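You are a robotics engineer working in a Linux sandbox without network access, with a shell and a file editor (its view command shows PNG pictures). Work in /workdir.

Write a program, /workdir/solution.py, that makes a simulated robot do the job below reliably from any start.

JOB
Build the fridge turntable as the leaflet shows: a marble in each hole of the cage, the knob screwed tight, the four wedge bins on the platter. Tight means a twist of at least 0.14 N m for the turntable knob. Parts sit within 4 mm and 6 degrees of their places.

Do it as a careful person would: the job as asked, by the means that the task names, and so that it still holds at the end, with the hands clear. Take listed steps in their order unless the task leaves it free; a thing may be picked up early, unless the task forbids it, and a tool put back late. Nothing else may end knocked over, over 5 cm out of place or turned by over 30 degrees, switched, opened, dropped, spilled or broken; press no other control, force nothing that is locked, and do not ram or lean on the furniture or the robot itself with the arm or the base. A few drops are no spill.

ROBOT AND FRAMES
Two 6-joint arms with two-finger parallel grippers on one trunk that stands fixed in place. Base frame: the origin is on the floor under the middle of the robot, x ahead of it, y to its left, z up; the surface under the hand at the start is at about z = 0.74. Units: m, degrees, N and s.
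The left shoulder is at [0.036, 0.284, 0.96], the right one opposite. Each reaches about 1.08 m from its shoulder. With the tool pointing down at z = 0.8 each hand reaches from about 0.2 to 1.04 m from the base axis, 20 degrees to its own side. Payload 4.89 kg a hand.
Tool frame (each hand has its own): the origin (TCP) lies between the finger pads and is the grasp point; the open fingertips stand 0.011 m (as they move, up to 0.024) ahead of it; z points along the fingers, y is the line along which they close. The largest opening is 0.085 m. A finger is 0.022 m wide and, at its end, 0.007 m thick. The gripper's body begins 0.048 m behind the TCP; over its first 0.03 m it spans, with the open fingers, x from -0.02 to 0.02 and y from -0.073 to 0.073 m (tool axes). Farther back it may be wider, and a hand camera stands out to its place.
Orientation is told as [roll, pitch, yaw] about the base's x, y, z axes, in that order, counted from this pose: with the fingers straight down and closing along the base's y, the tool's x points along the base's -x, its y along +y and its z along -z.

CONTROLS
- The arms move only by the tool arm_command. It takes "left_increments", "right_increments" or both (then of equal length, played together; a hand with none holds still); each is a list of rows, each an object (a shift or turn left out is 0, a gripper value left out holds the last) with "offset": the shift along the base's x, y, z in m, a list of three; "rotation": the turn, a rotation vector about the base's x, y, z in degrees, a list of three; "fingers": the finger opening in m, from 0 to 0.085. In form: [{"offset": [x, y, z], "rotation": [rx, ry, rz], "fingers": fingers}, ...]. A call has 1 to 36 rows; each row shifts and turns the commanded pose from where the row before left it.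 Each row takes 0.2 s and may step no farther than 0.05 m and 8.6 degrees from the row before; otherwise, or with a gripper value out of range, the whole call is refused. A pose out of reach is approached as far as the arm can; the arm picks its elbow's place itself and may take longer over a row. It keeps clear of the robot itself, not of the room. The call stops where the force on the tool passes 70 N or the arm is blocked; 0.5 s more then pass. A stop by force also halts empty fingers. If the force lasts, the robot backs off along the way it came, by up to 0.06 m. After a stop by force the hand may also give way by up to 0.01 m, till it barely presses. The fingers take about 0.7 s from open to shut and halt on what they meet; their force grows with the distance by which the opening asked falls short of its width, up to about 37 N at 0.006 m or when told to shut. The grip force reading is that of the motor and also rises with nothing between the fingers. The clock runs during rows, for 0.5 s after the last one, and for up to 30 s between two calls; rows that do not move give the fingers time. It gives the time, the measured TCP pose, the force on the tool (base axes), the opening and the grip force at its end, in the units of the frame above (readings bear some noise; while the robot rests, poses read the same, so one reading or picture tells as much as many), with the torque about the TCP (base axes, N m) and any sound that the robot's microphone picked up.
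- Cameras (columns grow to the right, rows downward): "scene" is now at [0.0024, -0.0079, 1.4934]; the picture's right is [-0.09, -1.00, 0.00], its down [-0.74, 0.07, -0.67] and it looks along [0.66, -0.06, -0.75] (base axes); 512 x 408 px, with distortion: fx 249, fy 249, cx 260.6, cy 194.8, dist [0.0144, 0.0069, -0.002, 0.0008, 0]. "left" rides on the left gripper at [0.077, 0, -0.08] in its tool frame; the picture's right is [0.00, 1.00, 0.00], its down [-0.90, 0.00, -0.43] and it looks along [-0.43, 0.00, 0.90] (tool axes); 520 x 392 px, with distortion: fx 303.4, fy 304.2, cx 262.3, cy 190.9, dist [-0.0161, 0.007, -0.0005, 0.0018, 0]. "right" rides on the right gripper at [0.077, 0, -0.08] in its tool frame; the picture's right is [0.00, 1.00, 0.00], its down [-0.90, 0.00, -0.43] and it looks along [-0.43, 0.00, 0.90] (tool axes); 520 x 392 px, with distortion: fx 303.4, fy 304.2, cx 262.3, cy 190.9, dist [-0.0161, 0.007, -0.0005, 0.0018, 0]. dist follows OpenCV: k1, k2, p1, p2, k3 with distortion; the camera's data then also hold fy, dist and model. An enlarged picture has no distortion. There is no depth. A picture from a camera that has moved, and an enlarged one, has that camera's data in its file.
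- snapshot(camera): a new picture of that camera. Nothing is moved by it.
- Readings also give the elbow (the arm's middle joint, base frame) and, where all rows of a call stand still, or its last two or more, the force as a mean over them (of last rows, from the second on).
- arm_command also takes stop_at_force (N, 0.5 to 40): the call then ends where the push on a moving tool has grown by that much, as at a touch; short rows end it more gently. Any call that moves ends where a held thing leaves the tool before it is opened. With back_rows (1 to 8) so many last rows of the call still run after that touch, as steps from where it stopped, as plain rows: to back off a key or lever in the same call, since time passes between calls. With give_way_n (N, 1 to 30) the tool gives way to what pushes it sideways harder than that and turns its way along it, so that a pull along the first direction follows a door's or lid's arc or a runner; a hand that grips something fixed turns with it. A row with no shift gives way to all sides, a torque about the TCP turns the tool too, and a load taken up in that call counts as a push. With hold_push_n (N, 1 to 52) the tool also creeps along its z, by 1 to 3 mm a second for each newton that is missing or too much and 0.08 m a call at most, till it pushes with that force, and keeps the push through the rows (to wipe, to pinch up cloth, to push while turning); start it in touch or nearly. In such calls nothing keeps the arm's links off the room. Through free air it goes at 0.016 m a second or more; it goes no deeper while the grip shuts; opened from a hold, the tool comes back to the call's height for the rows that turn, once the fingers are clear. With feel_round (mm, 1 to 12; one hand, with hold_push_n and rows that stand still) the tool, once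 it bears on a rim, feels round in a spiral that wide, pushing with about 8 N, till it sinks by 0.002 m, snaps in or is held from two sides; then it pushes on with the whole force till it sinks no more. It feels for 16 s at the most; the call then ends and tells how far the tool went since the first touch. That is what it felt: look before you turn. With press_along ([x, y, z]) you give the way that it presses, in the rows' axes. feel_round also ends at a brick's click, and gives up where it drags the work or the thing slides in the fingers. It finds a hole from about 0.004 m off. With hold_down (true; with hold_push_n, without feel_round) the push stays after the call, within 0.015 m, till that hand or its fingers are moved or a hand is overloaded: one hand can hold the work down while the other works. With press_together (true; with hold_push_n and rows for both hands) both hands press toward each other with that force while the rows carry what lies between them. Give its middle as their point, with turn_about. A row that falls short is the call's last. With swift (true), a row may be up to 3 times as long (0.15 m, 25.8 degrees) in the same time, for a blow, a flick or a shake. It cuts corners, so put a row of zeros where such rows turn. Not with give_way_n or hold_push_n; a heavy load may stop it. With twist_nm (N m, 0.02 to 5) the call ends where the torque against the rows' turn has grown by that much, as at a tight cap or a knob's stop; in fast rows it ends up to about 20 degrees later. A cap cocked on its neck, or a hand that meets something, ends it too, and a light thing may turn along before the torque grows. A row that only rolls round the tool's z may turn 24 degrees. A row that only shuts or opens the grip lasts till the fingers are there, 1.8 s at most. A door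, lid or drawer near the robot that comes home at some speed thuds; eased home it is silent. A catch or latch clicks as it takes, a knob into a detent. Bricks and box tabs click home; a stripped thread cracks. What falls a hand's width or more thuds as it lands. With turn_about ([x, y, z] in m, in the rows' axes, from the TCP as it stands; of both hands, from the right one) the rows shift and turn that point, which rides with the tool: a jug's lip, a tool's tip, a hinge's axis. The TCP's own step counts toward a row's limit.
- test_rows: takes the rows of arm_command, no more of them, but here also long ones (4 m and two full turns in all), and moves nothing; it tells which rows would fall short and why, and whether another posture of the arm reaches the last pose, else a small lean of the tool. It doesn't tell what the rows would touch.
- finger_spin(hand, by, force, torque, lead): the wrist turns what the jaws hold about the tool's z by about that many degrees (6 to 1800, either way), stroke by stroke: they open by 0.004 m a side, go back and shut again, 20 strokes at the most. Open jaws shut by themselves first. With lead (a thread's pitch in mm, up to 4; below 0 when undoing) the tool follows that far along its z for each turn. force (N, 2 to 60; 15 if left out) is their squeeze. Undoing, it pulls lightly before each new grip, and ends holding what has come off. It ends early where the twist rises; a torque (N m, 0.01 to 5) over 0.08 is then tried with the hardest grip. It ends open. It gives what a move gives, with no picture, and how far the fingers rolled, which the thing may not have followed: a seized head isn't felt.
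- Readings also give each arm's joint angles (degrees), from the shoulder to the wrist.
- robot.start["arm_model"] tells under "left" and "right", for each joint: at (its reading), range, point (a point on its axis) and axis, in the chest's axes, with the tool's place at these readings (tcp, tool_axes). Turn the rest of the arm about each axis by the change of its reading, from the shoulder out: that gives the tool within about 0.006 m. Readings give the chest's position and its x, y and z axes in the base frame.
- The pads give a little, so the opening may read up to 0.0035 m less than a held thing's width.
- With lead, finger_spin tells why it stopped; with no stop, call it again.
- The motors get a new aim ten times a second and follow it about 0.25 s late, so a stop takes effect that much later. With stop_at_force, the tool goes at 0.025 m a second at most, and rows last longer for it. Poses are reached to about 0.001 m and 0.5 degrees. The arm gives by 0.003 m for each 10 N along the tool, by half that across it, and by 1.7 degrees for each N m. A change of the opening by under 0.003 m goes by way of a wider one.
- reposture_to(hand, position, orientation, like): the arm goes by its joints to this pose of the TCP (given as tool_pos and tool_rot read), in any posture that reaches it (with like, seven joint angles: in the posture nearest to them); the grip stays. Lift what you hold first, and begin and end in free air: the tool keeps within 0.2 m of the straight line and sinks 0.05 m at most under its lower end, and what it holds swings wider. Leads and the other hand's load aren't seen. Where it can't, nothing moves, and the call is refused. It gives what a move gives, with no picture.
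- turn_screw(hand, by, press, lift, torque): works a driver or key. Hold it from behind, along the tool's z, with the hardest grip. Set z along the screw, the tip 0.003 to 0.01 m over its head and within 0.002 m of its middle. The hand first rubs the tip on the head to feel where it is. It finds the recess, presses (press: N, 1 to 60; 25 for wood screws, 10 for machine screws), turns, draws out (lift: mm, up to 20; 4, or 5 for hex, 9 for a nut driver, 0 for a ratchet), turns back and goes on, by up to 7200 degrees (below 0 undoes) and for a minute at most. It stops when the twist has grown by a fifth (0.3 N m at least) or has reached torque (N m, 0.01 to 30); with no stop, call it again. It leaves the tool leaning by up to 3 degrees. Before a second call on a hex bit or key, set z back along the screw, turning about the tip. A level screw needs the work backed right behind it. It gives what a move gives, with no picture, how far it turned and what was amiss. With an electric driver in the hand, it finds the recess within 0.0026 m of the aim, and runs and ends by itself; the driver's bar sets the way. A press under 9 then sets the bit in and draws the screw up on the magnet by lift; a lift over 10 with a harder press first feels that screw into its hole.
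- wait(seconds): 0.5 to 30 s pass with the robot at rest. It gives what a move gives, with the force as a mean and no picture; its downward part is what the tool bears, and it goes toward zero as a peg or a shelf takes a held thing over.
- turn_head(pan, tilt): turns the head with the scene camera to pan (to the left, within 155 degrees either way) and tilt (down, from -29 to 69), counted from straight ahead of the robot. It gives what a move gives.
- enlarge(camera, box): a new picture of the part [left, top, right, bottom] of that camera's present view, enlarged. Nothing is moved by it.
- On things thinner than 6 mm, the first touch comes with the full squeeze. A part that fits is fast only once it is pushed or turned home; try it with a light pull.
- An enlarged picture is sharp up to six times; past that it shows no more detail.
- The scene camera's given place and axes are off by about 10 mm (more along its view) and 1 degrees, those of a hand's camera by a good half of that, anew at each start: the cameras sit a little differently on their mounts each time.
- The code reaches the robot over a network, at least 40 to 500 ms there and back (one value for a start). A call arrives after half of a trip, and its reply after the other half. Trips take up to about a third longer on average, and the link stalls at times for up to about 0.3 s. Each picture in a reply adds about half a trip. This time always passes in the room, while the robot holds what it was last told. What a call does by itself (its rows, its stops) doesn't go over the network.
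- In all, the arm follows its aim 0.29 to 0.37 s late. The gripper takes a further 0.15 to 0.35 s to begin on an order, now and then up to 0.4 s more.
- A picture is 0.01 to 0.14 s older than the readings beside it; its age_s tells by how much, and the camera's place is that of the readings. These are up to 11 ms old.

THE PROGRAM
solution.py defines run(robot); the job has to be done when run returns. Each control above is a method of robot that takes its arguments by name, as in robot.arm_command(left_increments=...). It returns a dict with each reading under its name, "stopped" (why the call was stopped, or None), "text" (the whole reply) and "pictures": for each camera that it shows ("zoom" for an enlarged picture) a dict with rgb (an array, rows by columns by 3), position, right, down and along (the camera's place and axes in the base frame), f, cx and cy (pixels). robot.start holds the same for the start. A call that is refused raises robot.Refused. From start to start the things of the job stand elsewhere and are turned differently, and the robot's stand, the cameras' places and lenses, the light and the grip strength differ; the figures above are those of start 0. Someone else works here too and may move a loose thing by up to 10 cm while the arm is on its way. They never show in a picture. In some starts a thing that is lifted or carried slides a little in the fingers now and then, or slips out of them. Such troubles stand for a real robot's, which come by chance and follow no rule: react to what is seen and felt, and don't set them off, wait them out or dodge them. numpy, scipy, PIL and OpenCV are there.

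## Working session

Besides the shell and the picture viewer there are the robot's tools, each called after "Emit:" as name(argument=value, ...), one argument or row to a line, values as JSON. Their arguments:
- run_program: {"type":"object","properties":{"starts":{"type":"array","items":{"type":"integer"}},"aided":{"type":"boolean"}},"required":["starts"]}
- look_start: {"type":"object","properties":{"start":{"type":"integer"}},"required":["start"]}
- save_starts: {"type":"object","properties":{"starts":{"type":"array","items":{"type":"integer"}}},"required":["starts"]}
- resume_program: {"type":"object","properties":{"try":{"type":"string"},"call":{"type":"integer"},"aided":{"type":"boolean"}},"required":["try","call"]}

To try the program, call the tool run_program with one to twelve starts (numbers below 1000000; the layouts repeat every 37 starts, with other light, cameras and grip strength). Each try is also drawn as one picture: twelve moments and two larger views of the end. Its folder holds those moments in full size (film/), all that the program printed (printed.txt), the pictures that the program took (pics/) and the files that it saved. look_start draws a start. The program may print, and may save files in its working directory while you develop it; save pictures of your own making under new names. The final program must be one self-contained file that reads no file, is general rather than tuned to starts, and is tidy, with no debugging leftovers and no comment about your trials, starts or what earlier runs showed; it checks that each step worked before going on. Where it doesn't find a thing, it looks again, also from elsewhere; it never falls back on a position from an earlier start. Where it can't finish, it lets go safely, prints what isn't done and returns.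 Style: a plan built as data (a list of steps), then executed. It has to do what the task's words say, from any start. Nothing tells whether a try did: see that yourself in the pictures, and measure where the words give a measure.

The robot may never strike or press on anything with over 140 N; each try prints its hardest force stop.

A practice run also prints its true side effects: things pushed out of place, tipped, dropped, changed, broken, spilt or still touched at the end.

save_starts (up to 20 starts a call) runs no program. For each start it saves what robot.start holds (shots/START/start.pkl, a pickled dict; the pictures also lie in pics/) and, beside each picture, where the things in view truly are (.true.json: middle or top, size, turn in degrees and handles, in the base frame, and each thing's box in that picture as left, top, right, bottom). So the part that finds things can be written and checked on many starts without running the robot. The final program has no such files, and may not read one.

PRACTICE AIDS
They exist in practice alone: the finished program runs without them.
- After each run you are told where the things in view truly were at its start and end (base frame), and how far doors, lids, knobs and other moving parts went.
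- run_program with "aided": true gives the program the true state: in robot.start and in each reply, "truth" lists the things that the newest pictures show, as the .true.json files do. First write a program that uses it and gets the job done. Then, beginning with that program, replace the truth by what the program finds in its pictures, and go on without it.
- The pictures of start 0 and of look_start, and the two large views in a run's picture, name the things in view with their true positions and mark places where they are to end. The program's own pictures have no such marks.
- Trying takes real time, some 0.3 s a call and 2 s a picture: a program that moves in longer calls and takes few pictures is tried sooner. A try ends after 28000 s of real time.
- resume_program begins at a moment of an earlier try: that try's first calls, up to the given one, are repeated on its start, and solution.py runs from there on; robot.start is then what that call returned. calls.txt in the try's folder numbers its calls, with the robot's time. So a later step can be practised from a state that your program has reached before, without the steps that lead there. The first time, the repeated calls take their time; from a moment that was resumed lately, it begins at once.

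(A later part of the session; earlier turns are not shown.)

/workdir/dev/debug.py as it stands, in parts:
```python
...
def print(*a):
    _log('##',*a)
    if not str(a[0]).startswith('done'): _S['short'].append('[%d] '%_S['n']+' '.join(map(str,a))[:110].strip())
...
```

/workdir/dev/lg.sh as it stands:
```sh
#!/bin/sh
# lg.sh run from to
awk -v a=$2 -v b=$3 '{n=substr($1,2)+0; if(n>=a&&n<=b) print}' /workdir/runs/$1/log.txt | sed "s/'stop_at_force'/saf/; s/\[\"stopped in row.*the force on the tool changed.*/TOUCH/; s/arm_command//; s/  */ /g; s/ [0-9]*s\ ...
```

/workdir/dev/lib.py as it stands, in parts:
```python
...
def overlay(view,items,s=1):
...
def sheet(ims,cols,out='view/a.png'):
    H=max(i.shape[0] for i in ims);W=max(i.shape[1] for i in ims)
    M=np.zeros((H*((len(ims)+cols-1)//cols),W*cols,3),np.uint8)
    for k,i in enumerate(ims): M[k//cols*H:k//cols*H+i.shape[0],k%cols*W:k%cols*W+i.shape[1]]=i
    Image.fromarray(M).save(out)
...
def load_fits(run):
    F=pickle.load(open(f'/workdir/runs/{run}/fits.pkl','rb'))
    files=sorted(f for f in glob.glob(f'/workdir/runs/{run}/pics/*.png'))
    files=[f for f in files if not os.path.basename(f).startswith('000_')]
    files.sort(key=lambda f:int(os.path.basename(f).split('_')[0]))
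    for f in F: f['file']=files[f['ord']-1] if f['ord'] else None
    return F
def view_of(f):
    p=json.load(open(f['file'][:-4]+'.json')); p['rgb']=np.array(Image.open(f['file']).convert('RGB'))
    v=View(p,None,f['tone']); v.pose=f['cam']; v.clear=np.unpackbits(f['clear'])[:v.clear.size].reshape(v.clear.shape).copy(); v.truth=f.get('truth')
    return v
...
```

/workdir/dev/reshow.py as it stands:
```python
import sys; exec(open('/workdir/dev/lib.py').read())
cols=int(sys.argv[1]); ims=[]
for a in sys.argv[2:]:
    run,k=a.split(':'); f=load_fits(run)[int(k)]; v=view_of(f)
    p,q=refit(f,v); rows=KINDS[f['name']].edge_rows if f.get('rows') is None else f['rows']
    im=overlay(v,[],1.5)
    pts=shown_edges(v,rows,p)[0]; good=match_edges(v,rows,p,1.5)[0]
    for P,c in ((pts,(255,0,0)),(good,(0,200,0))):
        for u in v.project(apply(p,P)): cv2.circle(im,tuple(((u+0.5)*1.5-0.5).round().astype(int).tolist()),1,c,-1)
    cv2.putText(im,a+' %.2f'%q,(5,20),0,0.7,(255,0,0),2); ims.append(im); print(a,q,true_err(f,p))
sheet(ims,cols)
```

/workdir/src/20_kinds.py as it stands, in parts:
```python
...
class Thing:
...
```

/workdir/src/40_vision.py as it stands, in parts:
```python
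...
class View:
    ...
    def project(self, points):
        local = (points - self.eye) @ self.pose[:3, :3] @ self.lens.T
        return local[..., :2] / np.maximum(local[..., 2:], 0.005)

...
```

Emit:
run_program(
  starts=[7,8,37,38,39,40,41,42,43,46,47,48],
  aided=false,
)

```text
start 7: the program ran to its end; ended at 1264 s after 507 calls; force stops 0; side effects: none; picture: runs/014_start7/film.png
truly, at the start (base frame, m): turntable base middle [0.613, 0.01, 0.792], turned 5.0 degrees; marble cage middle [0.697, -0.291, 0.749], turned -173.0 degrees; marble middle [0.904, 0.057, 0.75], turned -2.0 degrees; marble middle [0.722, 0.012, 0.75], turned -86.0 degrees; marble middle [0.928, -0.356, 0.75], turned 155.0 degrees; marble middle [0.95, -0.004, 0.75], turned 29.0 degrees; marble middle [0.812, -0.185, 0.75], turned -142.0 degrees; marble middle [0.926, -0.264, 0.75], turned -74.0 degrees; marble middle [0.831, -0.245, 0.75], turned -19.0 degrees; marble middle [0.859, -0.35, 0.75], turned 61.0 degrees; turntable platter middle [0.573, 0.277, 0.765], turned -27.0 degrees; spacer middle [0.726, -0.149, 0.746], turned -174.0 degrees; wedge bin middle [0.556, -0.502, 0.767], turned 33.0 degrees; wedge bin middle [0.738, -0.48, 0.767], turned -152.0 degrees; wedge bin middle [0.879, 0.172, 0.767], turned -127.0 degrees; wedge bin middle [0.902, 0.414, 0.767], turned 17.0 degrees
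truly, at the end (base frame, m): turntable platter middle [0.614, 0.009, 0.795], turned -46.0 degrees; spacer middle [0.614, 0.009, 0.826], turned -158.0 degrees; wedge bin middle [0.69, 0.008, 0.801], turned -46.0 degrees; wedge bin middle [0.612, -0.068, 0.801], turned -137.0 degrees; wedge bin middle [0.538, 0.012, 0.801], turned 134.0 degrees; wedge bin middle [0.614, 0.086, 0.801], turned 44.0 degrees; turntable knob middle [0.613, 0.01, 0.848], turned 91.0 degrees
[465] setback: the bin slipped out of the left hand | pics 143 cpu 90

start 8: the program ran to its end; ended at 1189 s after 490 calls; force stops 0; side effects: none; picture: runs/014_start8/film.png
truly, at the start (base frame, m): turntable base middle [0.65, 0.011, 0.792], turned -89.0 degrees; marble cage middle [0.596, -0.223, 0.749], turned -76.0 degrees; marble middle [0.87, -0.289, 0.75], turned -77.0 degrees; marble middle [0.526, -0.039, 0.75], turned 84.0 degrees; marble middle [0.77, -0.187, 0.75], turned -88.0 degrees; marble middle [0.878, 0.143, 0.75], turned -140.0 degrees; marble middle [0.858, -0.011, 0.75], turned 11.0 degrees; marble middle [0.866, -0.236, 0.75], turned 71.0 degrees; marble middle [0.707, -0.105, 0.75], turned -172.0 degrees; marble middle [0.794, -0.192, 0.75], turned -52.0 degrees; turntable platter middle [0.575, 0.264, 0.765], turned 89.0 degrees; spacer middle [0.872, -0.134, 0.746], turned -90.0 degrees; wedge bin middle [0.508, -0.412, 0.767], turned 136.0 degrees; wedge bin middle [0.703, -0.417, 0.767], turned 80.0 degrees; wedge bin middle [0.775, 0.239, 0.767], turned -120.0 degrees; wedge bin middle [0.967, 0.364, 0.767], turned 59.0 degrees
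truly, at the end (base frame, m): turntable platter middle [0.649, 0.011, 0.795], turned 73.0 degrees; spacer middle [0.649, 0.011, 0.826], turned -78.0 degrees; wedge bin middle [0.582, -0.026, 0.801], turned 163.0 degrees; wedge bin middle [0.687, -0.056, 0.801], turned -105.0 degrees; wedge bin middle [0.717, 0.048, 0.801], turned -18.0 degrees; wedge bin middle [0.613, 0.08, 0.801], turned 73.0 degrees; turntable knob middle [0.65, 0.012, 0.848], turned -47.0 degrees
 | pics 133 cpu 79

start 37: the program ran to its end; ended at 1321 s after 585 calls; force stops 0; side effects: none; picture: runs/014_start37/film.png
truly, at the start (base frame, m): turntable base middle [0.727, -0.074, 0.792], turned -90.0 degrees; marble cage middle [0.676, -0.291, 0.749], turned -95.0 degrees; marble middle [1.023, 0.205, 0.75], turned -157.0 degrees; marble middle [0.976, -0.042, 0.75], turned 139.0 degrees; marble middle [0.804, -0.262, 0.75], turned 46.0 degrees; marble middle [0.558, -0.118, 0.75], turned 40.0 degrees; marble middle [0.815, -0.215, 0.75], turned -147.0 degrees; marble middle [0.876, -0.268, 0.75], turned -19.0 degrees; marble middle [0.818, -0.33, 0.75], turned -11.0 degrees; marble middle [0.873, -0.055, 0.759], turned -13.0 degrees; turntable platter middle [0.692, 0.177, 0.765], turned 108.0 degrees; spacer middle [0.929, -0.276, 0.746], turned -154.0 degrees; wedge bin middle [0.475, -0.395, 0.767], turned 114.0 degrees; wedge bin middle [0.825, -0.471, 0.767], turned -159.0 degrees; wedge bin middle [0.979, 0.096, 0.767], turned -95.0 degrees; wedge bin middle [0.935, 0.286, 0.767], turned -87.0 degrees
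truly, at the end (base frame, m): turntable platter middle [0.727, -0.074, 0.795], turned 83.0 degrees; spacer middle [0.727, -0.074, 0.826], turned -140.0 degrees; wedge bin middle [0.665, -0.12, 0.801], turned 173.0 degrees; wedge bin middle [0.774, -0.135, 0.801], turned -96.0 degrees; wedge bin middle [0.788, -0.027, 0.801], turned -6.0 degrees; wedge bin middle [0.679, -0.014, 0.801], turned 83.0 degrees; turntable knob middle [0.726, -0.074, 0.848], turned -173.0 degrees
[472] setback: the bin does not go down into its quarter | [538] setback: the bin does not go down into its quarter | pics 164 cpu 103

start 38: the program ran to its end; ended at 1419 s after 556 calls; force stops 0; side effects: none; picture: runs/014_start38/film.png
truly, at the start (base frame, m): turntable base middle [0.703, -0.021, 0.792], turned -100.0 degrees; marble cage middle [0.651, -0.261, 0.749], turned 107.0 degrees; marble middle [0.891, 0.082, 0.75], turned -165.0 degrees; marble middle [0.872, 0.128, 0.75], turned 49.0 degrees; marble middle [0.909, -0.265, 0.75], turned 87.0 degrees; marble middle [0.918, -0.348, 0.75], turned 113.0 degrees; marble middle [0.908, -0.17, 0.75], turned 69.0 degrees; marble middle [0.979, -0.059, 0.75], turned -56.0 degrees; marble middle [0.808, -0.355, 0.75], turned -149.0 degrees; marble middle [0.876, -0.343, 0.75], turned 118.0 degrees; turntable platter middle [0.617, 0.252, 0.765], turned 26.0 degrees; spacer middle [0.8, -0.237, 0.746], turned 142.0 degrees; wedge bin middle [0.697, -0.464, 0.767], turned -94.0 degrees; wedge bin middle [0.956, -0.449, 0.767], turned -36.0 degrees; wedge bin middle [0.852, 0.216, 0.767], turned -85.0 degrees; wedge bin middle [0.992, 0.215, 0.767], turned -75.0 degrees
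truly, at the end (base frame, m): turntable platter middle [0.704, -0.02, 0.795], turned -2.0 degrees; spacer middle [0.704, -0.02, 0.826], turned 156.0 degrees; wedge bin middle [0.757, -0.076, 0.801], turned -91.0 degrees; wedge bin middle [0.759, 0.033, 0.801], turned -2.0 degrees; wedge bin middle [0.646, -0.072, 0.801], turned 178.0 degrees; wedge bin middle [0.65, 0.037, 0.801], turned 88.0 degrees; turntable knob middle [0.703, -0.021, 0.848], turned -134.0 degrees
[448] setback: the bin does not lie as expected | [487] setback: the bin does not go down into its quarter | pics 161 cpu 95

start 39: the program ran to its end; ended at 1152 s after 539 calls; force stops 0; side effects: none; picture: runs/014_start39/film.png
truly, at the start (base frame, m): turntable base middle [0.735, -0.1, 0.792], turned -90.0 degrees; marble cage middle [0.62, -0.315, 0.749], turned 2.0 degrees; marble middle [0.825, -0.284, 0.75], turned 107.0 degrees; marble middle [0.979, -0.075, 0.75], turned 106.0 degrees; marble middle [0.737, -0.269, 0.75], turned -9.0 degrees; marble middle [0.574, -0.174, 0.75], turned 175.0 degrees; marble middle [0.883, -0.222, 0.75], turned 113.0 degrees; marble middle [0.904, 0.224, 0.75], turned 147.0 degrees; marble middle [0.927, -0.283, 0.75], turned 157.0 degrees; marble middle [0.97, -0.174, 0.75], turned 58.0 degrees; turntable platter middle [0.703, 0.148, 0.765], turned 15.0 degrees; spacer middle [0.976, -0.342, 0.746], turned -149.0 degrees; wedge bin middle [0.66, -0.536, 0.767], turned 109.0 degrees; wedge bin middle [0.906, -0.509, 0.767], turned 172.0 degrees; wedge bin middle [0.925, 0.078, 0.767], turned -90.0 degrees; wedge bin middle [0.838, 0.362, 0.767], turned -168.0 degrees
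truly, at the end (base frame, m): turntable platter middle [0.735, -0.1, 0.795], turned 0.0 degrees; spacer middle [0.735, -0.1, 0.826], turned -133.0 degrees; wedge bin middle [0.791, -0.153, 0.801], turned -90.0 degrees; wedge bin middle [0.682, -0.154, 0.801], turned -179.0 degrees; wedge bin middle [0.788, -0.046, 0.801], turned 0.0 degrees; wedge bin middle [0.681, -0.044, 0.801], turned 90.0 degrees; turntable knob middle [0.735, -0.1, 0.848], turned 87.0 degrees
[260] setback: the marble does not stay put in the fingers | pics 156 cpu 91

start 40: the program ran to its end; ended at 1167 s after 503 calls; force stops 0; side effects: none; picture: runs/014_start40/film.png
truly, at the start (base frame, m): turntable base middle [0.545, -0.063, 0.792], turned 155.0 degrees; marble cage middle [0.654, -0.308, 0.749], turned -82.0 degrees; marble middle [0.823, -0.232, 0.75], turned 41.0 degrees; marble middle [0.832, -0.282, 0.75], turned -153.0 degrees; marble middle [0.769, -0.317, 0.75], turned -142.0 degrees; marble middle [0.819, 0.051, 0.75], turned 133.0 degrees; marble middle [0.922, -0.217, 0.75], turned -96.0 degrees; marble middle [0.733, -0.13, 0.75], turned -172.0 degrees; marble middle [0.845, -0.352, 0.75], turned -48.0 degrees; turntable platter middle [0.623, 0.224, 0.765], turned 102.0 degrees; spacer middle [0.911, -0.272, 0.746], turned -86.0 degrees; wedge bin middle [0.635, -0.475, 0.767], turned -116.0 degrees; wedge bin middle [0.821, -0.52, 0.767], turned 12.0 degrees; wedge bin middle [0.954, 0.076, 0.767], turned 20.0 degrees; wedge bin middle [0.911, 0.29, 0.767], turned -164.0 degrees; turntable knob middle [0.872, -0.209, 0.755], turned -92.0 degrees
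truly, at the end (base frame, m): turntable platter middle [0.546, -0.063, 0.795], turned 73.0 degrees; spacer middle [0.545, -0.064, 0.826], turned -56.0 degrees; wedge bin middle [0.582, -0.13, 0.801], turned -107.0 degrees; wedge bin middle [0.613, -0.026, 0.801], turned -17.0 degrees; wedge bin middle [0.479, -0.1, 0.801], turned 163.0 degrees; wedge bin middle [0.511, 0.006, 0.801], turned 73.0 degrees; turntable knob middle [0.545, -0.063, 0.848], turned 144.0 degrees
 | pics 134 cpu 81

start 41: the program ran to its end; ended at 1169 s after 466 calls; force stops 0; side effects: none; picture: runs/014_start41/film.png
truly, at the start (base frame, m): turntable base middle [0.645, 0.032, 0.792], turned -93.0 degrees; marble cage middle [0.614, -0.163, 0.749], turned -94.0 degrees; marble middle [0.802, -0.055, 0.75], turned 89.0 degrees; marble middle [0.776, 0.266, 0.75], turned -180.0 degrees; marble middle [0.826, 0.166, 0.75], turned 134.0 degrees; marble middle [0.841, -0.106, 0.75], turned -93.0 degrees; marble middle [0.81, -0.226, 0.75], turned 159.0 degrees; marble middle [0.522, 0.102, 0.75], turned -155.0 degrees; marble middle [0.803, -0.106, 0.75], turned -99.0 degrees; turntable platter middle [0.505, 0.35, 0.765], turned 77.0 degrees; spacer middle [0.876, 0.012, 0.746], turned 103.0 degrees; wedge bin middle [0.629, -0.369, 0.767], turned 0.0 degrees; wedge bin middle [0.867, -0.327, 0.767], turned 84.0 degrees; wedge bin middle [0.903, 0.28, 0.767], turned -129.0 degrees; wedge bin middle [0.937, 0.446, 0.767], turned 30.0 degrees; turntable knob middle [0.461, -0.232, 0.755], turned -92.0 degrees
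truly, at the end (base frame, m): turntable platter middle [0.645, 0.031, 0.795], turned 45.0 degrees; spacer middle [0.645, 0.031, 0.826], turned 102.0 degrees; wedge bin middle [0.722, 0.032, 0.801], turned -45.0 degrees; wedge bin middle [0.645, -0.046, 0.801], turned -135.0 degrees; wedge bin middle [0.568, 0.031, 0.801], turned 136.0 degrees; wedge bin middle [0.645, 0.108, 0.801], turned 45.0 degrees; turntable knob middle [0.645, 0.032, 0.848], turned 76.0 degrees
 | pics 129 cpu 79

start 42: the program ran to its end; ended at 1362 s after 490 calls; force stops 0; side effects: none; picture: runs/014_start42/film.png
truly, at the start (base frame, m): turntable base middle [0.585, 0.1, 0.792], turned -90.0 degrees; marble cage middle [0.546, -0.102, 0.749], turned -105.0 degrees; marble middle [0.825, 0.112, 0.75], turned 103.0 degrees; marble middle [0.698, -0.008, 0.75], turned -99.0 degrees; marble middle [0.768, -0.091, 0.75], turned 9.0 degrees; marble middle [0.83, 0.238, 0.75], turned -177.0 degrees; marble middle [0.831, 0.043, 0.75], turned 70.0 degrees; marble middle [0.746, -0.131, 0.75], turned 105.0 degrees; marble middle [0.775, -0.018, 0.75], turned -27.0 degrees; marble middle [0.789, 0.165, 0.759], turned 91.0 degrees; turntable platter middle [0.518, 0.41, 0.765], turned -133.0 degrees; spacer middle [0.755, -0.33, 0.746], turned -96.0 degrees; wedge bin middle [0.408, -0.28, 0.767], turned 76.0 degrees; wedge bin middle [0.733, -0.229, 0.767], turned -157.0 degrees; wedge bin middle [0.791, 0.332, 0.767], turned -118.0 degrees; wedge bin middle [0.792, 0.574, 0.767], turned 2.0 degrees
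truly, at the end (base frame, m): turntable platter middle [0.585, 0.099, 0.795], turned -161.0 degrees; spacer middle [0.585, 0.099, 0.826], turned -52.0 degrees; wedge bin middle [0.654, 0.064, 0.801], turned -70.0 degrees; wedge bin middle [0.552, 0.03, 0.801], turned -161.0 degrees; wedge bin middle [0.517, 0.133, 0.801], turned 109.0 degrees; wedge bin middle [0.619, 0.168, 0.801], turned 20.0 degrees; turntable knob middle [0.585, 0.1, 0.848], turned -119.0 degrees; chilli jar middle [0.553, -0.891, 0.779], turned -113.0 degrees
 | pics 132 cpu 81

start 43: the program ran to its end; ended at 1193 s after 485 calls; force stops 0; side effects: none; picture: runs/014_start43/film.png
truly, at the start (base frame, m): turntable base middle [0.556, -0.002, 0.792], turned -83.0 degrees; marble cage middle [0.616, -0.191, 0.749], turned -91.0 degrees; marble middle [0.86, 0.095, 0.75], turned 73.0 degrees; marble middle [0.774, -0.106, 0.75], turned -179.0 degrees; marble middle [0.726, 0.084, 0.759], turned -121.0 degrees; marble middle [0.688, 0.026, 0.75], turned 22.0 degrees; marble middle [0.789, -0.014, 0.759], turned -166.0 degrees; marble middle [0.731, -0.079, 0.75], turned -140.0 degrees; marble middle [0.819, -0.108, 0.75], turned -115.0 degrees; marble middle [0.832, -0.211, 0.75], turned 23.0 degrees; turntable platter middle [0.547, 0.267, 0.765], turned -163.0 degrees; spacer middle [0.78, -0.159, 0.746], turned 77.0 degrees; wedge bin middle [0.48, -0.367, 0.767], turned -59.0 degrees; wedge bin middle [0.666, -0.346, 0.767], turned -103.0 degrees; wedge bin middle [0.833, 0.226, 0.767], turned 157.0 degrees; wedge bin middle [0.779, 0.379, 0.767], turned -112.0 degrees
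truly, at the end (base frame, m): turntable platter middle [0.557, -0.002, 0.795], turned 165.0 degrees; spacer middle [0.556, -0.002, 0.826], turned 93.0 degrees; wedge bin middle [0.595, -0.069, 0.801], turned -105.0 degrees; wedge bin middle [0.623, 0.035, 0.801], turned -15.0 degrees; wedge bin middle [0.49, -0.04, 0.801], turned 164.0 degrees; wedge bin middle [0.518, 0.064, 0.801], turned 75.0 degrees; turntable knob middle [0.556, -0.002, 0.848], turned -167.0 degrees
 | pics 129 cpu 81

start 46: the program ran to its end; ended at 1172 s after 503 calls; force stops 0; side effects: none; picture: runs/014_start46/film.png
truly, at the start (base frame, m): turntable base middle [0.636, -0.016, 0.792], turned -93.0 degrees; marble cage middle [0.615, -0.268, 0.749], turned -76.0 degrees; marble middle [0.757, 0.062, 0.75], turned -145.0 degrees; marble middle [0.921, 0.091, 0.75], turned -92.0 degrees; marble middle [0.811, -0.258, 0.75], turned -152.0 degrees; marble middle [0.827, -0.178, 0.75], turned -180.0 degrees; marble middle [0.801, -0.057, 0.759], turned -95.0 degrees; marble middle [0.71, -0.14, 0.75], turned 128.0 degrees; marble middle [0.818, -0.218, 0.75], turned 77.0 degrees; marble middle [0.592, -0.139, 0.75], turned 10.0 degrees; turntable platter middle [0.605, 0.327, 0.765], turned 149.0 degrees; spacer middle [0.764, -0.182, 0.746], turned -105.0 degrees; wedge bin middle [0.433, -0.43, 0.767], turned 177.0 degrees; wedge bin middle [0.769, -0.445, 0.767], turned -9.0 degrees; wedge bin middle [0.931, 0.188, 0.767], turned 28.0 degrees; wedge bin middle [1.012, 0.334, 0.767], turned -12.0 degrees
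truly, at the end (base frame, m): turntable platter middle [0.636, -0.017, 0.795], turned 119.0 degrees; spacer middle [0.636, -0.016, 0.826], turned -90.0 degrees; wedge bin middle [0.615, -0.09, 0.801], turned -152.0 degrees; wedge bin middle [0.709, -0.036, 0.801], turned -61.0 degrees; wedge bin middle [0.659, 0.057, 0.801], turned 29.0 degrees; wedge bin middle [0.563, 0.005, 0.801], turned 118.0 degrees; turntable knob middle [0.636, -0.016, 0.848], turned 85.0 degrees
[456] setback: the bin does not lie as expected | pics 143 cpu 90

start 47: the program ran to its end; ended at 1121 s after 482 calls; force stops 0; side effects: none; picture: runs/014_start47/film.png
truly, at the start (base frame, m): turntable base middle [0.64, 0.015, 0.792], turned -89.0 degrees; marble cage middle [0.666, -0.174, 0.749], turned -80.0 degrees; marble middle [0.518, 0.128, 0.75], turned 25.0 degrees; marble middle [0.874, -0.024, 0.75], turned -146.0 degrees; marble middle [0.795, -0.181, 0.75], turned 146.0 degrees; marble middle [0.772, 0.077, 0.759], turned -104.0 degrees; marble middle [0.564, 0.141, 0.75], turned 162.0 degrees; marble middle [0.872, 0.026, 0.75], turned 2.0 degrees; marble middle [0.806, 0.176, 0.75], turned -69.0 degrees; marble middle [0.79, -0.105, 0.75], turned 142.0 degrees; turntable platter middle [0.569, 0.328, 0.765], turned 42.0 degrees; spacer middle [0.411, -0.14, 0.746], turned 55.0 degrees; wedge bin middle [0.596, -0.396, 0.767], turned -97.0 degrees; wedge bin middle [0.803, -0.365, 0.767], turned -80.0 degrees; wedge bin middle [0.904, 0.21, 0.767], turned -85.0 degrees; wedge bin middle [0.823, 0.41, 0.767], turned 179.0 degrees
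truly, at the end (base frame, m): turntable platter middle [0.64, 0.015, 0.795], turned 15.0 degrees; spacer middle [0.64, 0.015, 0.826], turned 57.0 degrees; wedge bin middle [0.706, -0.023, 0.801], turned -75.0 degrees; wedge bin middle [0.602, -0.051, 0.801], turned -165.0 degrees; wedge bin middle [0.681, 0.081, 0.801], turned 14.0 degrees; wedge bin middle [0.574, 0.053, 0.801], turned 105.0 degrees; turntable knob middle [0.64, 0.015, 0.848], turned -86.0 degrees
 | pics 131 cpu 80

start 48: the program ran to its end; ended at 1147 s after 517 calls; force stops 0; side effects: none; picture: runs/014_start48/film.png
truly, at the start (base frame, m): turntable base middle [0.635, -0.05, 0.792], turned -90.0 degrees; marble cage middle [0.561, -0.247, 0.749], turned 8.0 degrees; marble middle [0.859, 0.013, 0.75], turned 86.0 degrees; marble middle [0.873, -0.137, 0.75], turned -180.0 degrees; marble middle [0.776, -0.147, 0.759], turned 1.0 degrees; marble middle [0.774, -0.278, 0.75], turned -163.0 degrees; marble middle [0.511, -0.048, 0.75], turned 122.0 degrees; marble middle [0.73, -0.257, 0.75], turned 105.0 degrees; marble middle [0.934, 0.091, 0.75], turned 122.0 degrees; marble middle [0.814, -0.005, 0.759], turned 148.0 degrees; turntable platter middle [0.616, 0.209, 0.765], turned -18.0 degrees; spacer middle [0.859, -0.239, 0.746], turned -141.0 degrees; wedge bin middle [0.422, -0.424, 0.767], turned -37.0 degrees; wedge bin middle [0.61, -0.418, 0.767], turned 50.0 degrees; wedge bin middle [0.826, 0.151, 0.767], turned -90.0 degrees; wedge bin middle [0.88, 0.303, 0.767], turned 85.0 degrees
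truly, at the end (base frame, m): turntable platter middle [0.635, -0.049, 0.795], turned -44.0 degrees; spacer middle [0.635, -0.05, 0.826], turned -135.0 degrees; wedge bin middle [0.713, -0.049, 0.801], turned -45.0 degrees; wedge bin middle [0.635, -0.127, 0.801], turned -135.0 degrees; wedge bin middle [0.558, -0.05, 0.801], turned 136.0 degrees; wedge bin middle [0.634, 0.028, 0.801], turned 46.0 degrees; turntable knob middle [0.635, -0.05, 0.848], turned -39.0 degrees
[346] setback: the spacer slipped out of the right hand | pics 145 cpu 85
```

```bash
cd /workdir; cp solution.py dev/solution_014_dev.py; cp -r src dev/src_014; for a in "37 450 472" "37 524 538" "38 470 487" "39 240 260"; do set -- $a; echo == $a; dev/lg.sh 014_start$1 $2 $3 200 | grep -v "things pic\|saf: 4.0.*\[\]$" | cut -c1-150; done
```

```text
== 37 450 472
[452] fit#141 has_bins/sits bin q 0.86 at [ 665.3 -121.1 801.4] moved [-0.3 1.1 0. ] tilt 0.0 yaw 173.0 col 1.00 
[452] fit#142 has_bins/sits bin q 0.93 at [ 666.6 -120.5 799.8] moved [ 1.3 0.6 -1.6] tilt 1.3 yaw 172.8 col 1.00 
[452] fit#143 has_bins/sits bin q 0.85 at [ 774. -134.7 801.4] moved [ 0.7 -0.1 0. ] tilt 0.0 yaw -95.9 col 1.00 
[452] fit#144 has_bins/sits bin q 0.85 at [ 774.1 -134.6 801. ] moved [ 0. 0.1 -0.4] tilt 0.5 yaw -95.8 col 1.00 
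[452] fit#145 attempt/has_bins platter q 0.77 at [726.9 -74.3 794.9] moved [1.2 0.3 0. ] tilt 0.0 yaw -6.8 col 0.34 
[452] ## done: bin 2 on the platter
[457] fit#147 inspect/measure bin q 0.90 at [978. 96.4 767.4] moved [0. 0.4 0. ] tilt 0.0 yaw -94.9 col 1.00 
[457] take left bin [978. 96.4 767.4] lean 35 posture 0.787 39 open 0.02 gap 25.0
[460] fit#148 take/measure bin q 0.74 at [978.6 95.9 767.4] moved [ 0.6 -0.5 0. ] tilt 0.0 yaw -94.6 col 0.98 
[464] taken w 0.005
[468] fit#149 carry/check_hold bin q 0.88 at [667.6 -0.1 839.7] moved [-2.7 -0.4 0.6] tilt 0.6 yaw 82.9 col 0.98 
[472] left {saf: 4.0} [0.6965, 0.024, 0.838] [-0.3, -34.0, -157.1] F [0.6, -0.4, 1.1] Tz 0.01 w 0.0047 TOUCH
[472] ## setback: the bin does not go down into its quarter
== 37 524 538
[526] fit#176 take/measure bin q 0.89 at [934.1 286.5 767.4] moved [0.5 0.1 0. ] tilt 0.0 yaw -87.5 col 0.95 
[531] taken w 0.004
[535] fit#177 carry/check_hold bin q 0.75 at [667.9 0.4 836.9] moved [-0.3 2.4 0.3] tilt 0.8 yaw 80.6 col 0.74 
[538] left {saf: 4.0} [0.6629, 0.0071, 0.8385] [-0.4, -11.8, -138.7] F [0.3, 0.0, 1.9] Tz -0.02 w 0.0044 TOUCH
[538] ## setback: the bin does not go down into its quarter
== 38 470 487
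[472] fit#160 inspect/measure bin q 0.82 at [990.9 216.3 767.9] moved [-1.1 -1.7 0. ] tilt 0.0 yaw -75.5 col 1.00 
[472] take left bin [990.9 216.3 767.9] lean 45 posture 0.788 51 open 0.02 gap 30.0
[475] fit#161 take/measure bin q 0.61 at [990.8 213.9 767.9] moved [-0.1 -2.4 0. ] tilt 0.0 yaw -75.1 col 0.99 
[481] taken w 0.005
[485] fit#162 carry/check_hold bin q 0.96 at [635. -83.6 838.5] moved [ 0.1 -0.4 1. ] tilt 3.3 yaw -179.1 col 1.00 
[487] left {saf: 4.0} [0.6057, -0.0587, 0.8334] [2.7, -42.7, -64.8] F [-1.5, -0.5, 0.9] Tz 0.02 w 0.0053 TOUCH
[487] ## setback: the bin does not go down into its quarter
== 39 240 260
[240] fit#82 take/measure marble q 0.85 at [978.2 -74. 750.1] moved [-0.4 -0.2 0. ] tilt 0.0 yaw 0.0 col 0.91 
[244] taken w 0.02
[247] fit#83 carry/check_hold marble q 0.85 at [ 774.6 -139.1 788. ] moved [-2. 0. -2.2] tilt 23.4 yaw -12.5 col 0.87 
[248] fit#84 carry/follow_turntable base q 0.76 at [734.7 -98.9 791.6] moved [-0.8 -0.4 0. ] tilt 0.0 yaw 0.1 col 0.15 
[251] fit#85 carry/check_hold marble q 0.87 at [ 777.7 -141.4 792.5] moved [ 1.6 -1.3 3.4] tilt 23.4 yaw -32.0 col 0.86 
[252] fit#86 carry/follow_turntable base q 0.80 at [734.3 -99.1 791.6] moved [-0.4 -0.2 0. ] tilt 0.0 yaw 0.6 col 0.20 
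[255] fit#87 carry/check_hold marble q 0.93 at [ 774.5 -140.1 786.2] moved [-1.5 0.7 -3. ] tilt 23.4 yaw -11.8 col 0.86 
[256] fit#88 carry/follow_turntable base q 0.73 at [734.7 -99. 791.6] moved [0.4 0.2 0. ] tilt 0.0 yaw 0.2 col 0.13 
[259] fit#89 carry/check_hold marble q 0.79 at [ 777.4 -141. 791.8] moved [ 1. -1.2 2.6] tilt 23.4 yaw -32.3 col 0.86 
[260] fit#90 carry/follow_turntable base q 0.84 at [734.5 -99. 791.6] moved [-0.3 -0. 0. ] tilt 0.0 yaw 0.5 col 0.20 
[260] ## setback: the marble does not stay put in the fingers
```

```bash
cd /workdir && python3 dev/reshow.py 3 014_start37:149 014_start37:177 014_start38:162 014_start38:161 014_start37:148 014_start37:145 >/dev/null; grep "^\[4\(6[6-9]\|7[0-2]\)\]\|^\[53[3-8]\]" runs/014_start37/moves.txt | cut -c1-130; grep "^\[48[3-7]\]" runs/014_start38/moves.txt | cut -c1-130
```

```text
[466] arm_command [0.6838, 0.0379, 0.8678] [-0.7, -34.9, -156.9] w0.0047 J[14.3, 53.8, 0.0, 50.3, 74.8, 70.2, -148.0] []
[467] wait [0.4423, -0.5807, 1.0805] [-0.1, -0.1, -20.0] w0.085 J[-41.6, -13.2, 0.0, 110.7, 97.7, 90.0, -21.6] []
[469] arm_command [0.6948, 0.0235, 0.8537] [-0.4, -34.5, -157.0] w0.0047 J[15.1, 56.9, 0.0, 46.5, 74.8, 69.9, -147.2] []
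[470] arm_command [0.6934, 0.0239, 0.8534] [-0.4, -34.5, -157.0] w0.0047 J[15.1, 56.7, 0.0, 47.0, 75.0, 69.9, -147.2] []
[471] arm_command [0.6956, 0.0244, 0.8539] [-0.5, -34.5, -157.0] w0.0047 J[15.1, 57.0, 0.0, 46.3, 74.6, 70.0, -147.3] []
[472] arm_command [0.6965, 0.024, 0.838] [-0.3, -34.0, -157.1] w0.0047 J[15.1, 57.6, 0.0, 47.5, 76.9, 70.1, -147.2] ["stopped in r
[533] arm_command [0.6537, 0.0216, 0.865] [0.1, -11.9, -141.8] w0.0044 J[19.6, 39.3, 0.0, 77.4, 110.3, 79.9, -122.8] []
[534] wait [0.4423, -0.5807, 1.0805] [-0.1, -0.1, -20.0] w0.085 J[-41.7, -13.2, 0.0, 110.7, 97.7, 90.0, -21.6] []
[536] arm_command [0.6634, 0.0079, 0.8549] [-0.5, -11.5, -138.6] w0.0044 J[20.4, 41.8, 0.0, 74.6, 110.5, 80.1, -118.8] []
[537] arm_command [0.6631, 0.007, 0.8539] [-0.5, -11.5, -138.6] w0.0044 J[20.5, 41.9, 0.0, 74.6, 110.6, 80.1, -118.7] []
[538] arm_command [0.6629, 0.0071, 0.8385] [-0.4, -11.8, -138.7] w0.0044 J[20.4, 42.9, 0.0, 75.4, 112.3, 79.8, -118.8] ["stopped i
[483] arm_command [0.5939, -0.0714, 0.8644] [-0.5, -45.3, -60.8] w0.0046 J[23.3, 36.9, 0.0, 109.7, 185.1, 63.9, -28.5] []
[484] wait [0.4412, -0.579, 1.079] [0.0, 0.0, -20.1] w0.0851 J[-41.6, -13.3, 0.0, 111.0, 97.7, 90.0, -21.4] []
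[486] arm_command [0.6062, -0.0594, 0.8513] [2.2, -42.8, -64.5] w0.0046 J[22.2, 37.7, 0.0, 108.5, 182.0, 64.6, -33.2] []
[487] arm_command [0.6057, -0.0587, 0.8334] [2.7, -42.7, -64.8] w0.0053 J[22.2, 39.8, 0.0, 108.7, 184.3, 64.9, -33.3] ["stopped in
```

View /workdir/view/a.png

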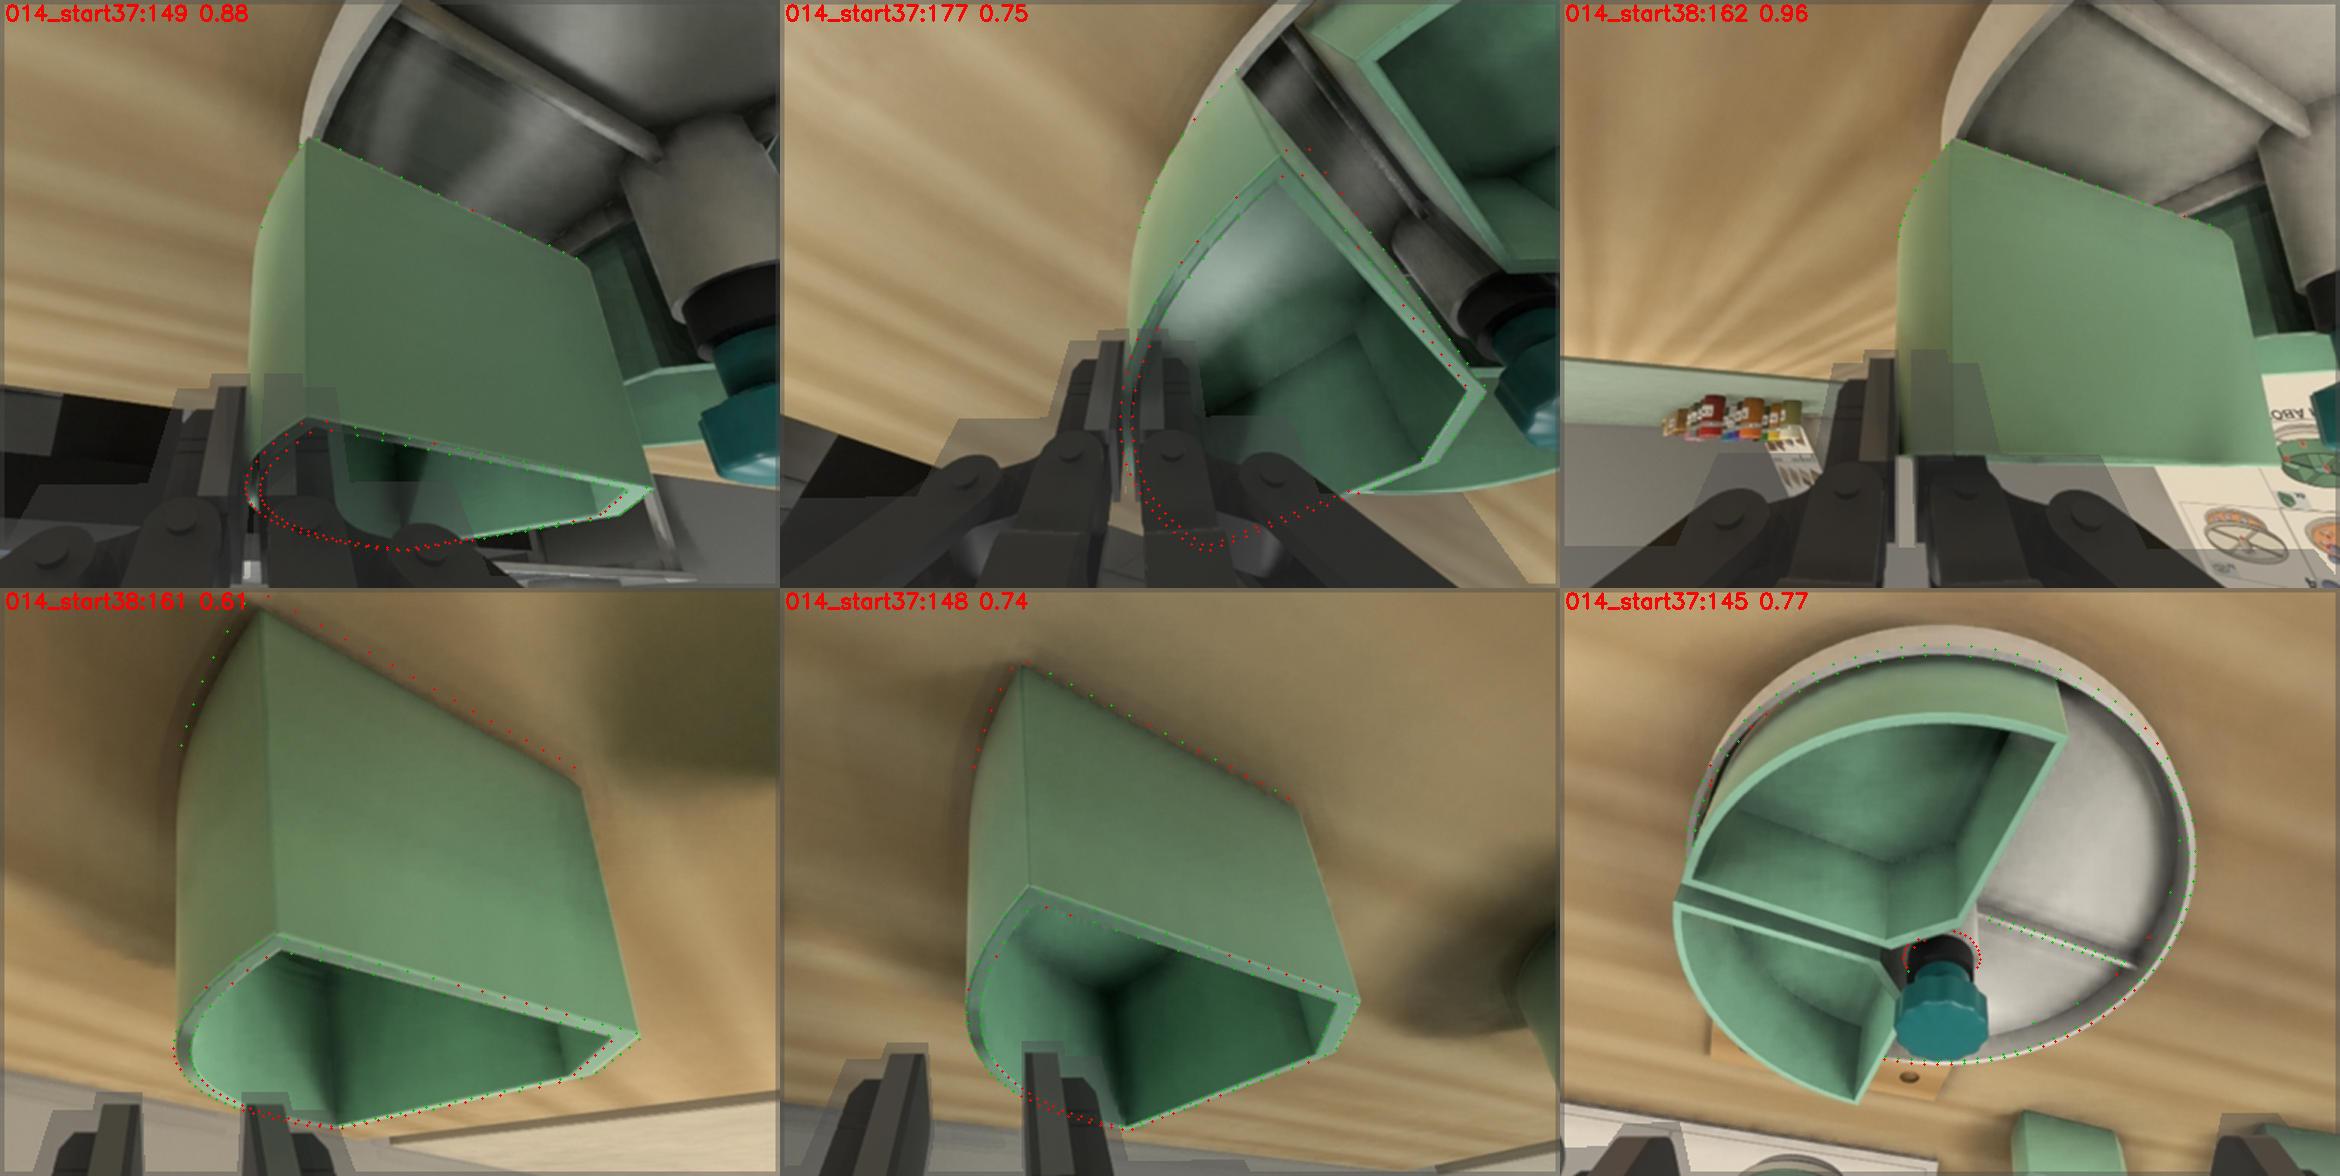

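```bash
cd /workdir && cat > dev/slides.py <<'E'
import re,glob,sys,numpy as np
for f in sorted(sum((glob.glob(f'/workdir/runs/{p}*/log.txt') for p in sys.argv[1:]),[])):
    lean=''
    for l in open(f):
        m=re.search(r'lean (\d+)',l)
        if m: lean=m.group(1)
        m=re.search(r'(fit#\d+) \w+/check_hold (\w+) q ([\d.]+) at \[(.*?)\] moved \[(.*?)\] tilt ([\d.]+)',l)
        if m:
            d=np.array(m.group(5).split(),float); t=float(m.group(6)) if m.group(2)!='marble' else 0
            if np.linalg.norm(d)>(4 if m.group(2)=='marble' else 2.2) or t>2.5 or float(m.group(3))<0.6: print(f.split('/')[-2],*m.group(1,2,3),d,t,'lean',lean)
E
python3 dev/slides.py 013 014; for a in "7 458 490" "48 338 372"; do set -- $a; echo == $a; dev/lg.sh 014_start$1 $2 $3 200 | grep -v "things pic\|saf: 4.0.*\[\]$\|sits\|follow\|has_bins" | cut -c1-150; done; grep "^\[46[2-5]\]" runs/014_start7/moves.txt | cut -c1-330;  grep "^\[34[3-6]\]" runs/014_start48/moves.txt | cut -c1-330; grep -h "sound\|thud\|heard" runs/01[2-4]*/moves.txt | cut -c1-300 | head
```

```text
013_start11 fit#147 bin 0.97 [ 0.9  4.1 -2.6] 0.7 lean 0
013_start11 fit#165 bin 0.90 [ 1.1  1.1 -2.3] 1.2 lean 0
013_start4 fit#136 bin 0.92 [ 0.4  0.1 -1.1] 2.7 lean 12
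013_start6 fit#251 bin 0.63 [ 2.1 -0.9  0.3] 0.3 lean 0
013_start9 fit#175 bin 0.94 [ 0.  -0.4 -2.6] 0.2 lean 0
013_start9 fit#205 bin 0.82 [ 0.8  2.1 -0.3] 1.4 lean 35
014_start37 fit#101 marble 0.86 [-2.4  0.3 -4.5] 0 lean 24
014_start37 fit#149 bin 0.88 [-2.7 -0.4  0.6] 0.6 lean 35
014_start37 fit#177 bin 0.75 [-0.3  2.4  0.3] 0.8 lean 12
014_start38 fit#37 marble 0.77 [ 0.4 -2.9 -3.1] 0 lean 0
014_start38 fit#162 bin 0.96 [ 0.1 -0.4  1. ] 3.3 lean 45
014_start39 fit#167 bin 0.88 [ 0.1  1.  -1.6] 2.6 lean 12
014_start40 fit#44 marble 0.82 [ 0.2  2.4 -3.9] 0 lean 0
014_start42 fit#28 marble 0.72 [ 1.   2.5 -3. ] 0 lean 0
014_start42 fit#54 marble 0.80 [-2.2 -2.6 -4.3] 0 lean 0
014_start42 fit#123 knob 0.81 [-0.4  0.4 -3.9] 0.6 lean 0
014_start43 fit#157 bin 0.94 [ 3.7  1.9 -3.2] 1.5 lean 0
014_start7 fit#143 bin 0.91 [-0.3 -2.  -2.4] 0.2 lean 0
== 7 458 490
[460] fit#153 take/measure bin q 0.81 at [902.1 414.3 767.4] moved [ 0.3 -0.2 0. ] tilt 0.0 yaw 17.2 col 0.86 
[464] taken w 0.004
[465] left {} [0.7098, 0.228, 0.859] [-0.2, 0.1, -9.4] F [0.9, 0.6, -1.6] Tz 0.02 w 0.0 ['stopped in row 21 (left hand): the held thing left the tool;
[465] ## setback: the bin slipped out of the left hand
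[489] fit#172 inspect/measure bin q 0.99 at [767.1 272.1 767.4] moved [1.1 0.1 0. ] tilt 0.0 yaw 28.4 col 1.00 
[489] take left bin [767.1 272.1 767.4] lean 0 posture 0.617 -17 open 0.02 gap 30.0
== 48 338 372
[338] fit#113 inspect/measure spacer q 0.89 at [ 859. -239. 745.9] moved [1. 1. 0.] tilt 0.0 yaw 0.0 col 1.00 
[338] take right spacer [ 859. -239. 745.9] lean 0 posture 0.710 -3 open 0.044 gap 30.0
[341] fit#114 take/measure spacer q 1.00 at [ 858.9 -239.2 745.9] moved [-0.2 -0.3 0. ] tilt 0.0 yaw 0.0 col 1.00 
[345] taken w 0.027
[346] right {} [0.7618, -0.1589, 0.8668] [-0.1, -0.2, 6.4] F [0.6, -0.9, -1.5] Tz -0.03 w 0.0 ['stopped in row 15 (right hand): the held thing left th
[346] ## setback: the spacer slipped out of the right hand
[370] fit#123 inspect/measure spacer q 0.89 at [ 826.8 -218.2 745.9] moved [ 0.8 -0.2 0. ] tilt 0.0 yaw 0.0 col 0.81 
[370] take right spacer [ 826.8 -218.2 745.9] lean 0 posture 0.683 -5 open 0.044 gap 30.0
[462] arm_command [0.9155, 0.4372, 0.7923] [-0.1, 0.0, -27.9] w0.0195 J[-10.2, 61.8, 0.0, 47.1, 108.8, 89.9, -38.1] []
[463] arm_command [0.9154, 0.4373, 0.7924] [-0.1, 0.0, -27.9] w0.0043 J[-10.2, 61.7, 0.0, 47.2, 108.9, 89.9, -38.1] []
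[464] arm_command [0.9155, 0.4374, 0.8118] [-0.1, 0.0, -27.9] w0.0043 J[-10.2, 60.6, 0.0, 46.4, 107.0, 89.9, -38.1] []
[465] arm_command [0.7098, 0.228, 0.859] [-0.2, 0.1, -9.4] w0.0 J[5.1, 33.5, 0.0, 89.4, 122.8, 89.8, -4.3] ['stopped in row 21 (left hand): the held thing left the tool; the commanded pose is now the measured one']
[343] arm_command [0.8589, -0.2405, 0.7644] [-0.1, -0.2, -0.3] w0.0439 J[3.3, 57.7, 0.0, 59.7, 117.7, 90.1, 3.6] []
[344] arm_command [0.8589, -0.2405, 0.7646] [-0.1, -0.2, -0.3] w0.0269 J[3.3, 57.7, 0.0, 59.7, 117.7, 90.1, 3.6] []
[345] arm_command [0.8582, -0.2402, 0.7846] [-0.1, -0.2, -0.3] w0.0269 J[3.3, 56.2, 0.0, 59.4, 115.9, 90.1, 3.6] []
[346] arm_command [0.7618, -0.1589, 0.8668] [-0.1, -0.2, 6.4] w0.0 J[10.1, 41.6, 0.0, 73.9, 115.8, 90.1, 3.7] ['stopped in row 15 (right hand): the held thing left the tool; the commanded pose is now the measured one']
```

```bash
cd /workdir && grep "fit#147\|fit#146" runs/013_start11/log.txt | cut -c1-200; python3 - <<'E'
exec(open('/workdir/dev/lib.py').read())
ims=[]
for run,k,box in (('014_start37',177,(220,20,520,320)),('013_start6',251,(220,20,520,320)),('014_start43',157,(220,20,520,320))):
    f=load_fits(run)[k]; v=view_of(f)
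    c=v.project(Thing('bin',f['pose']).middle); 
    if c[0]<260: box=(0,20,300,320)
    ims.append(overlay(v,[('bin',f['pose'])],3)[box[1]*3:box[3]*3,box[0]*3:box[2]*3])
sheet(ims[:2],2)
E
```

```text
[446 942s]   fit#146 take/measure bin q 0.84 at [ 422.5 -423.9  767.7] moved [-0.3 -0.   0. ] tilt 0.0 yaw -36.8 col 0.85 ERR [0.5 0.1 0.7] truetilt 0 yawerr 0.2
[454 961s]   fit#147 carry/check_hold bin q 0.97 at [730.3 -47.9 835.9] moved [ 0.9  4.1 -2.6] tilt 0.7 yaw -40.7 col 0.80 ERR [ 0.3  0.1 -0.1] truetilt 1 yawerr 0.3
```

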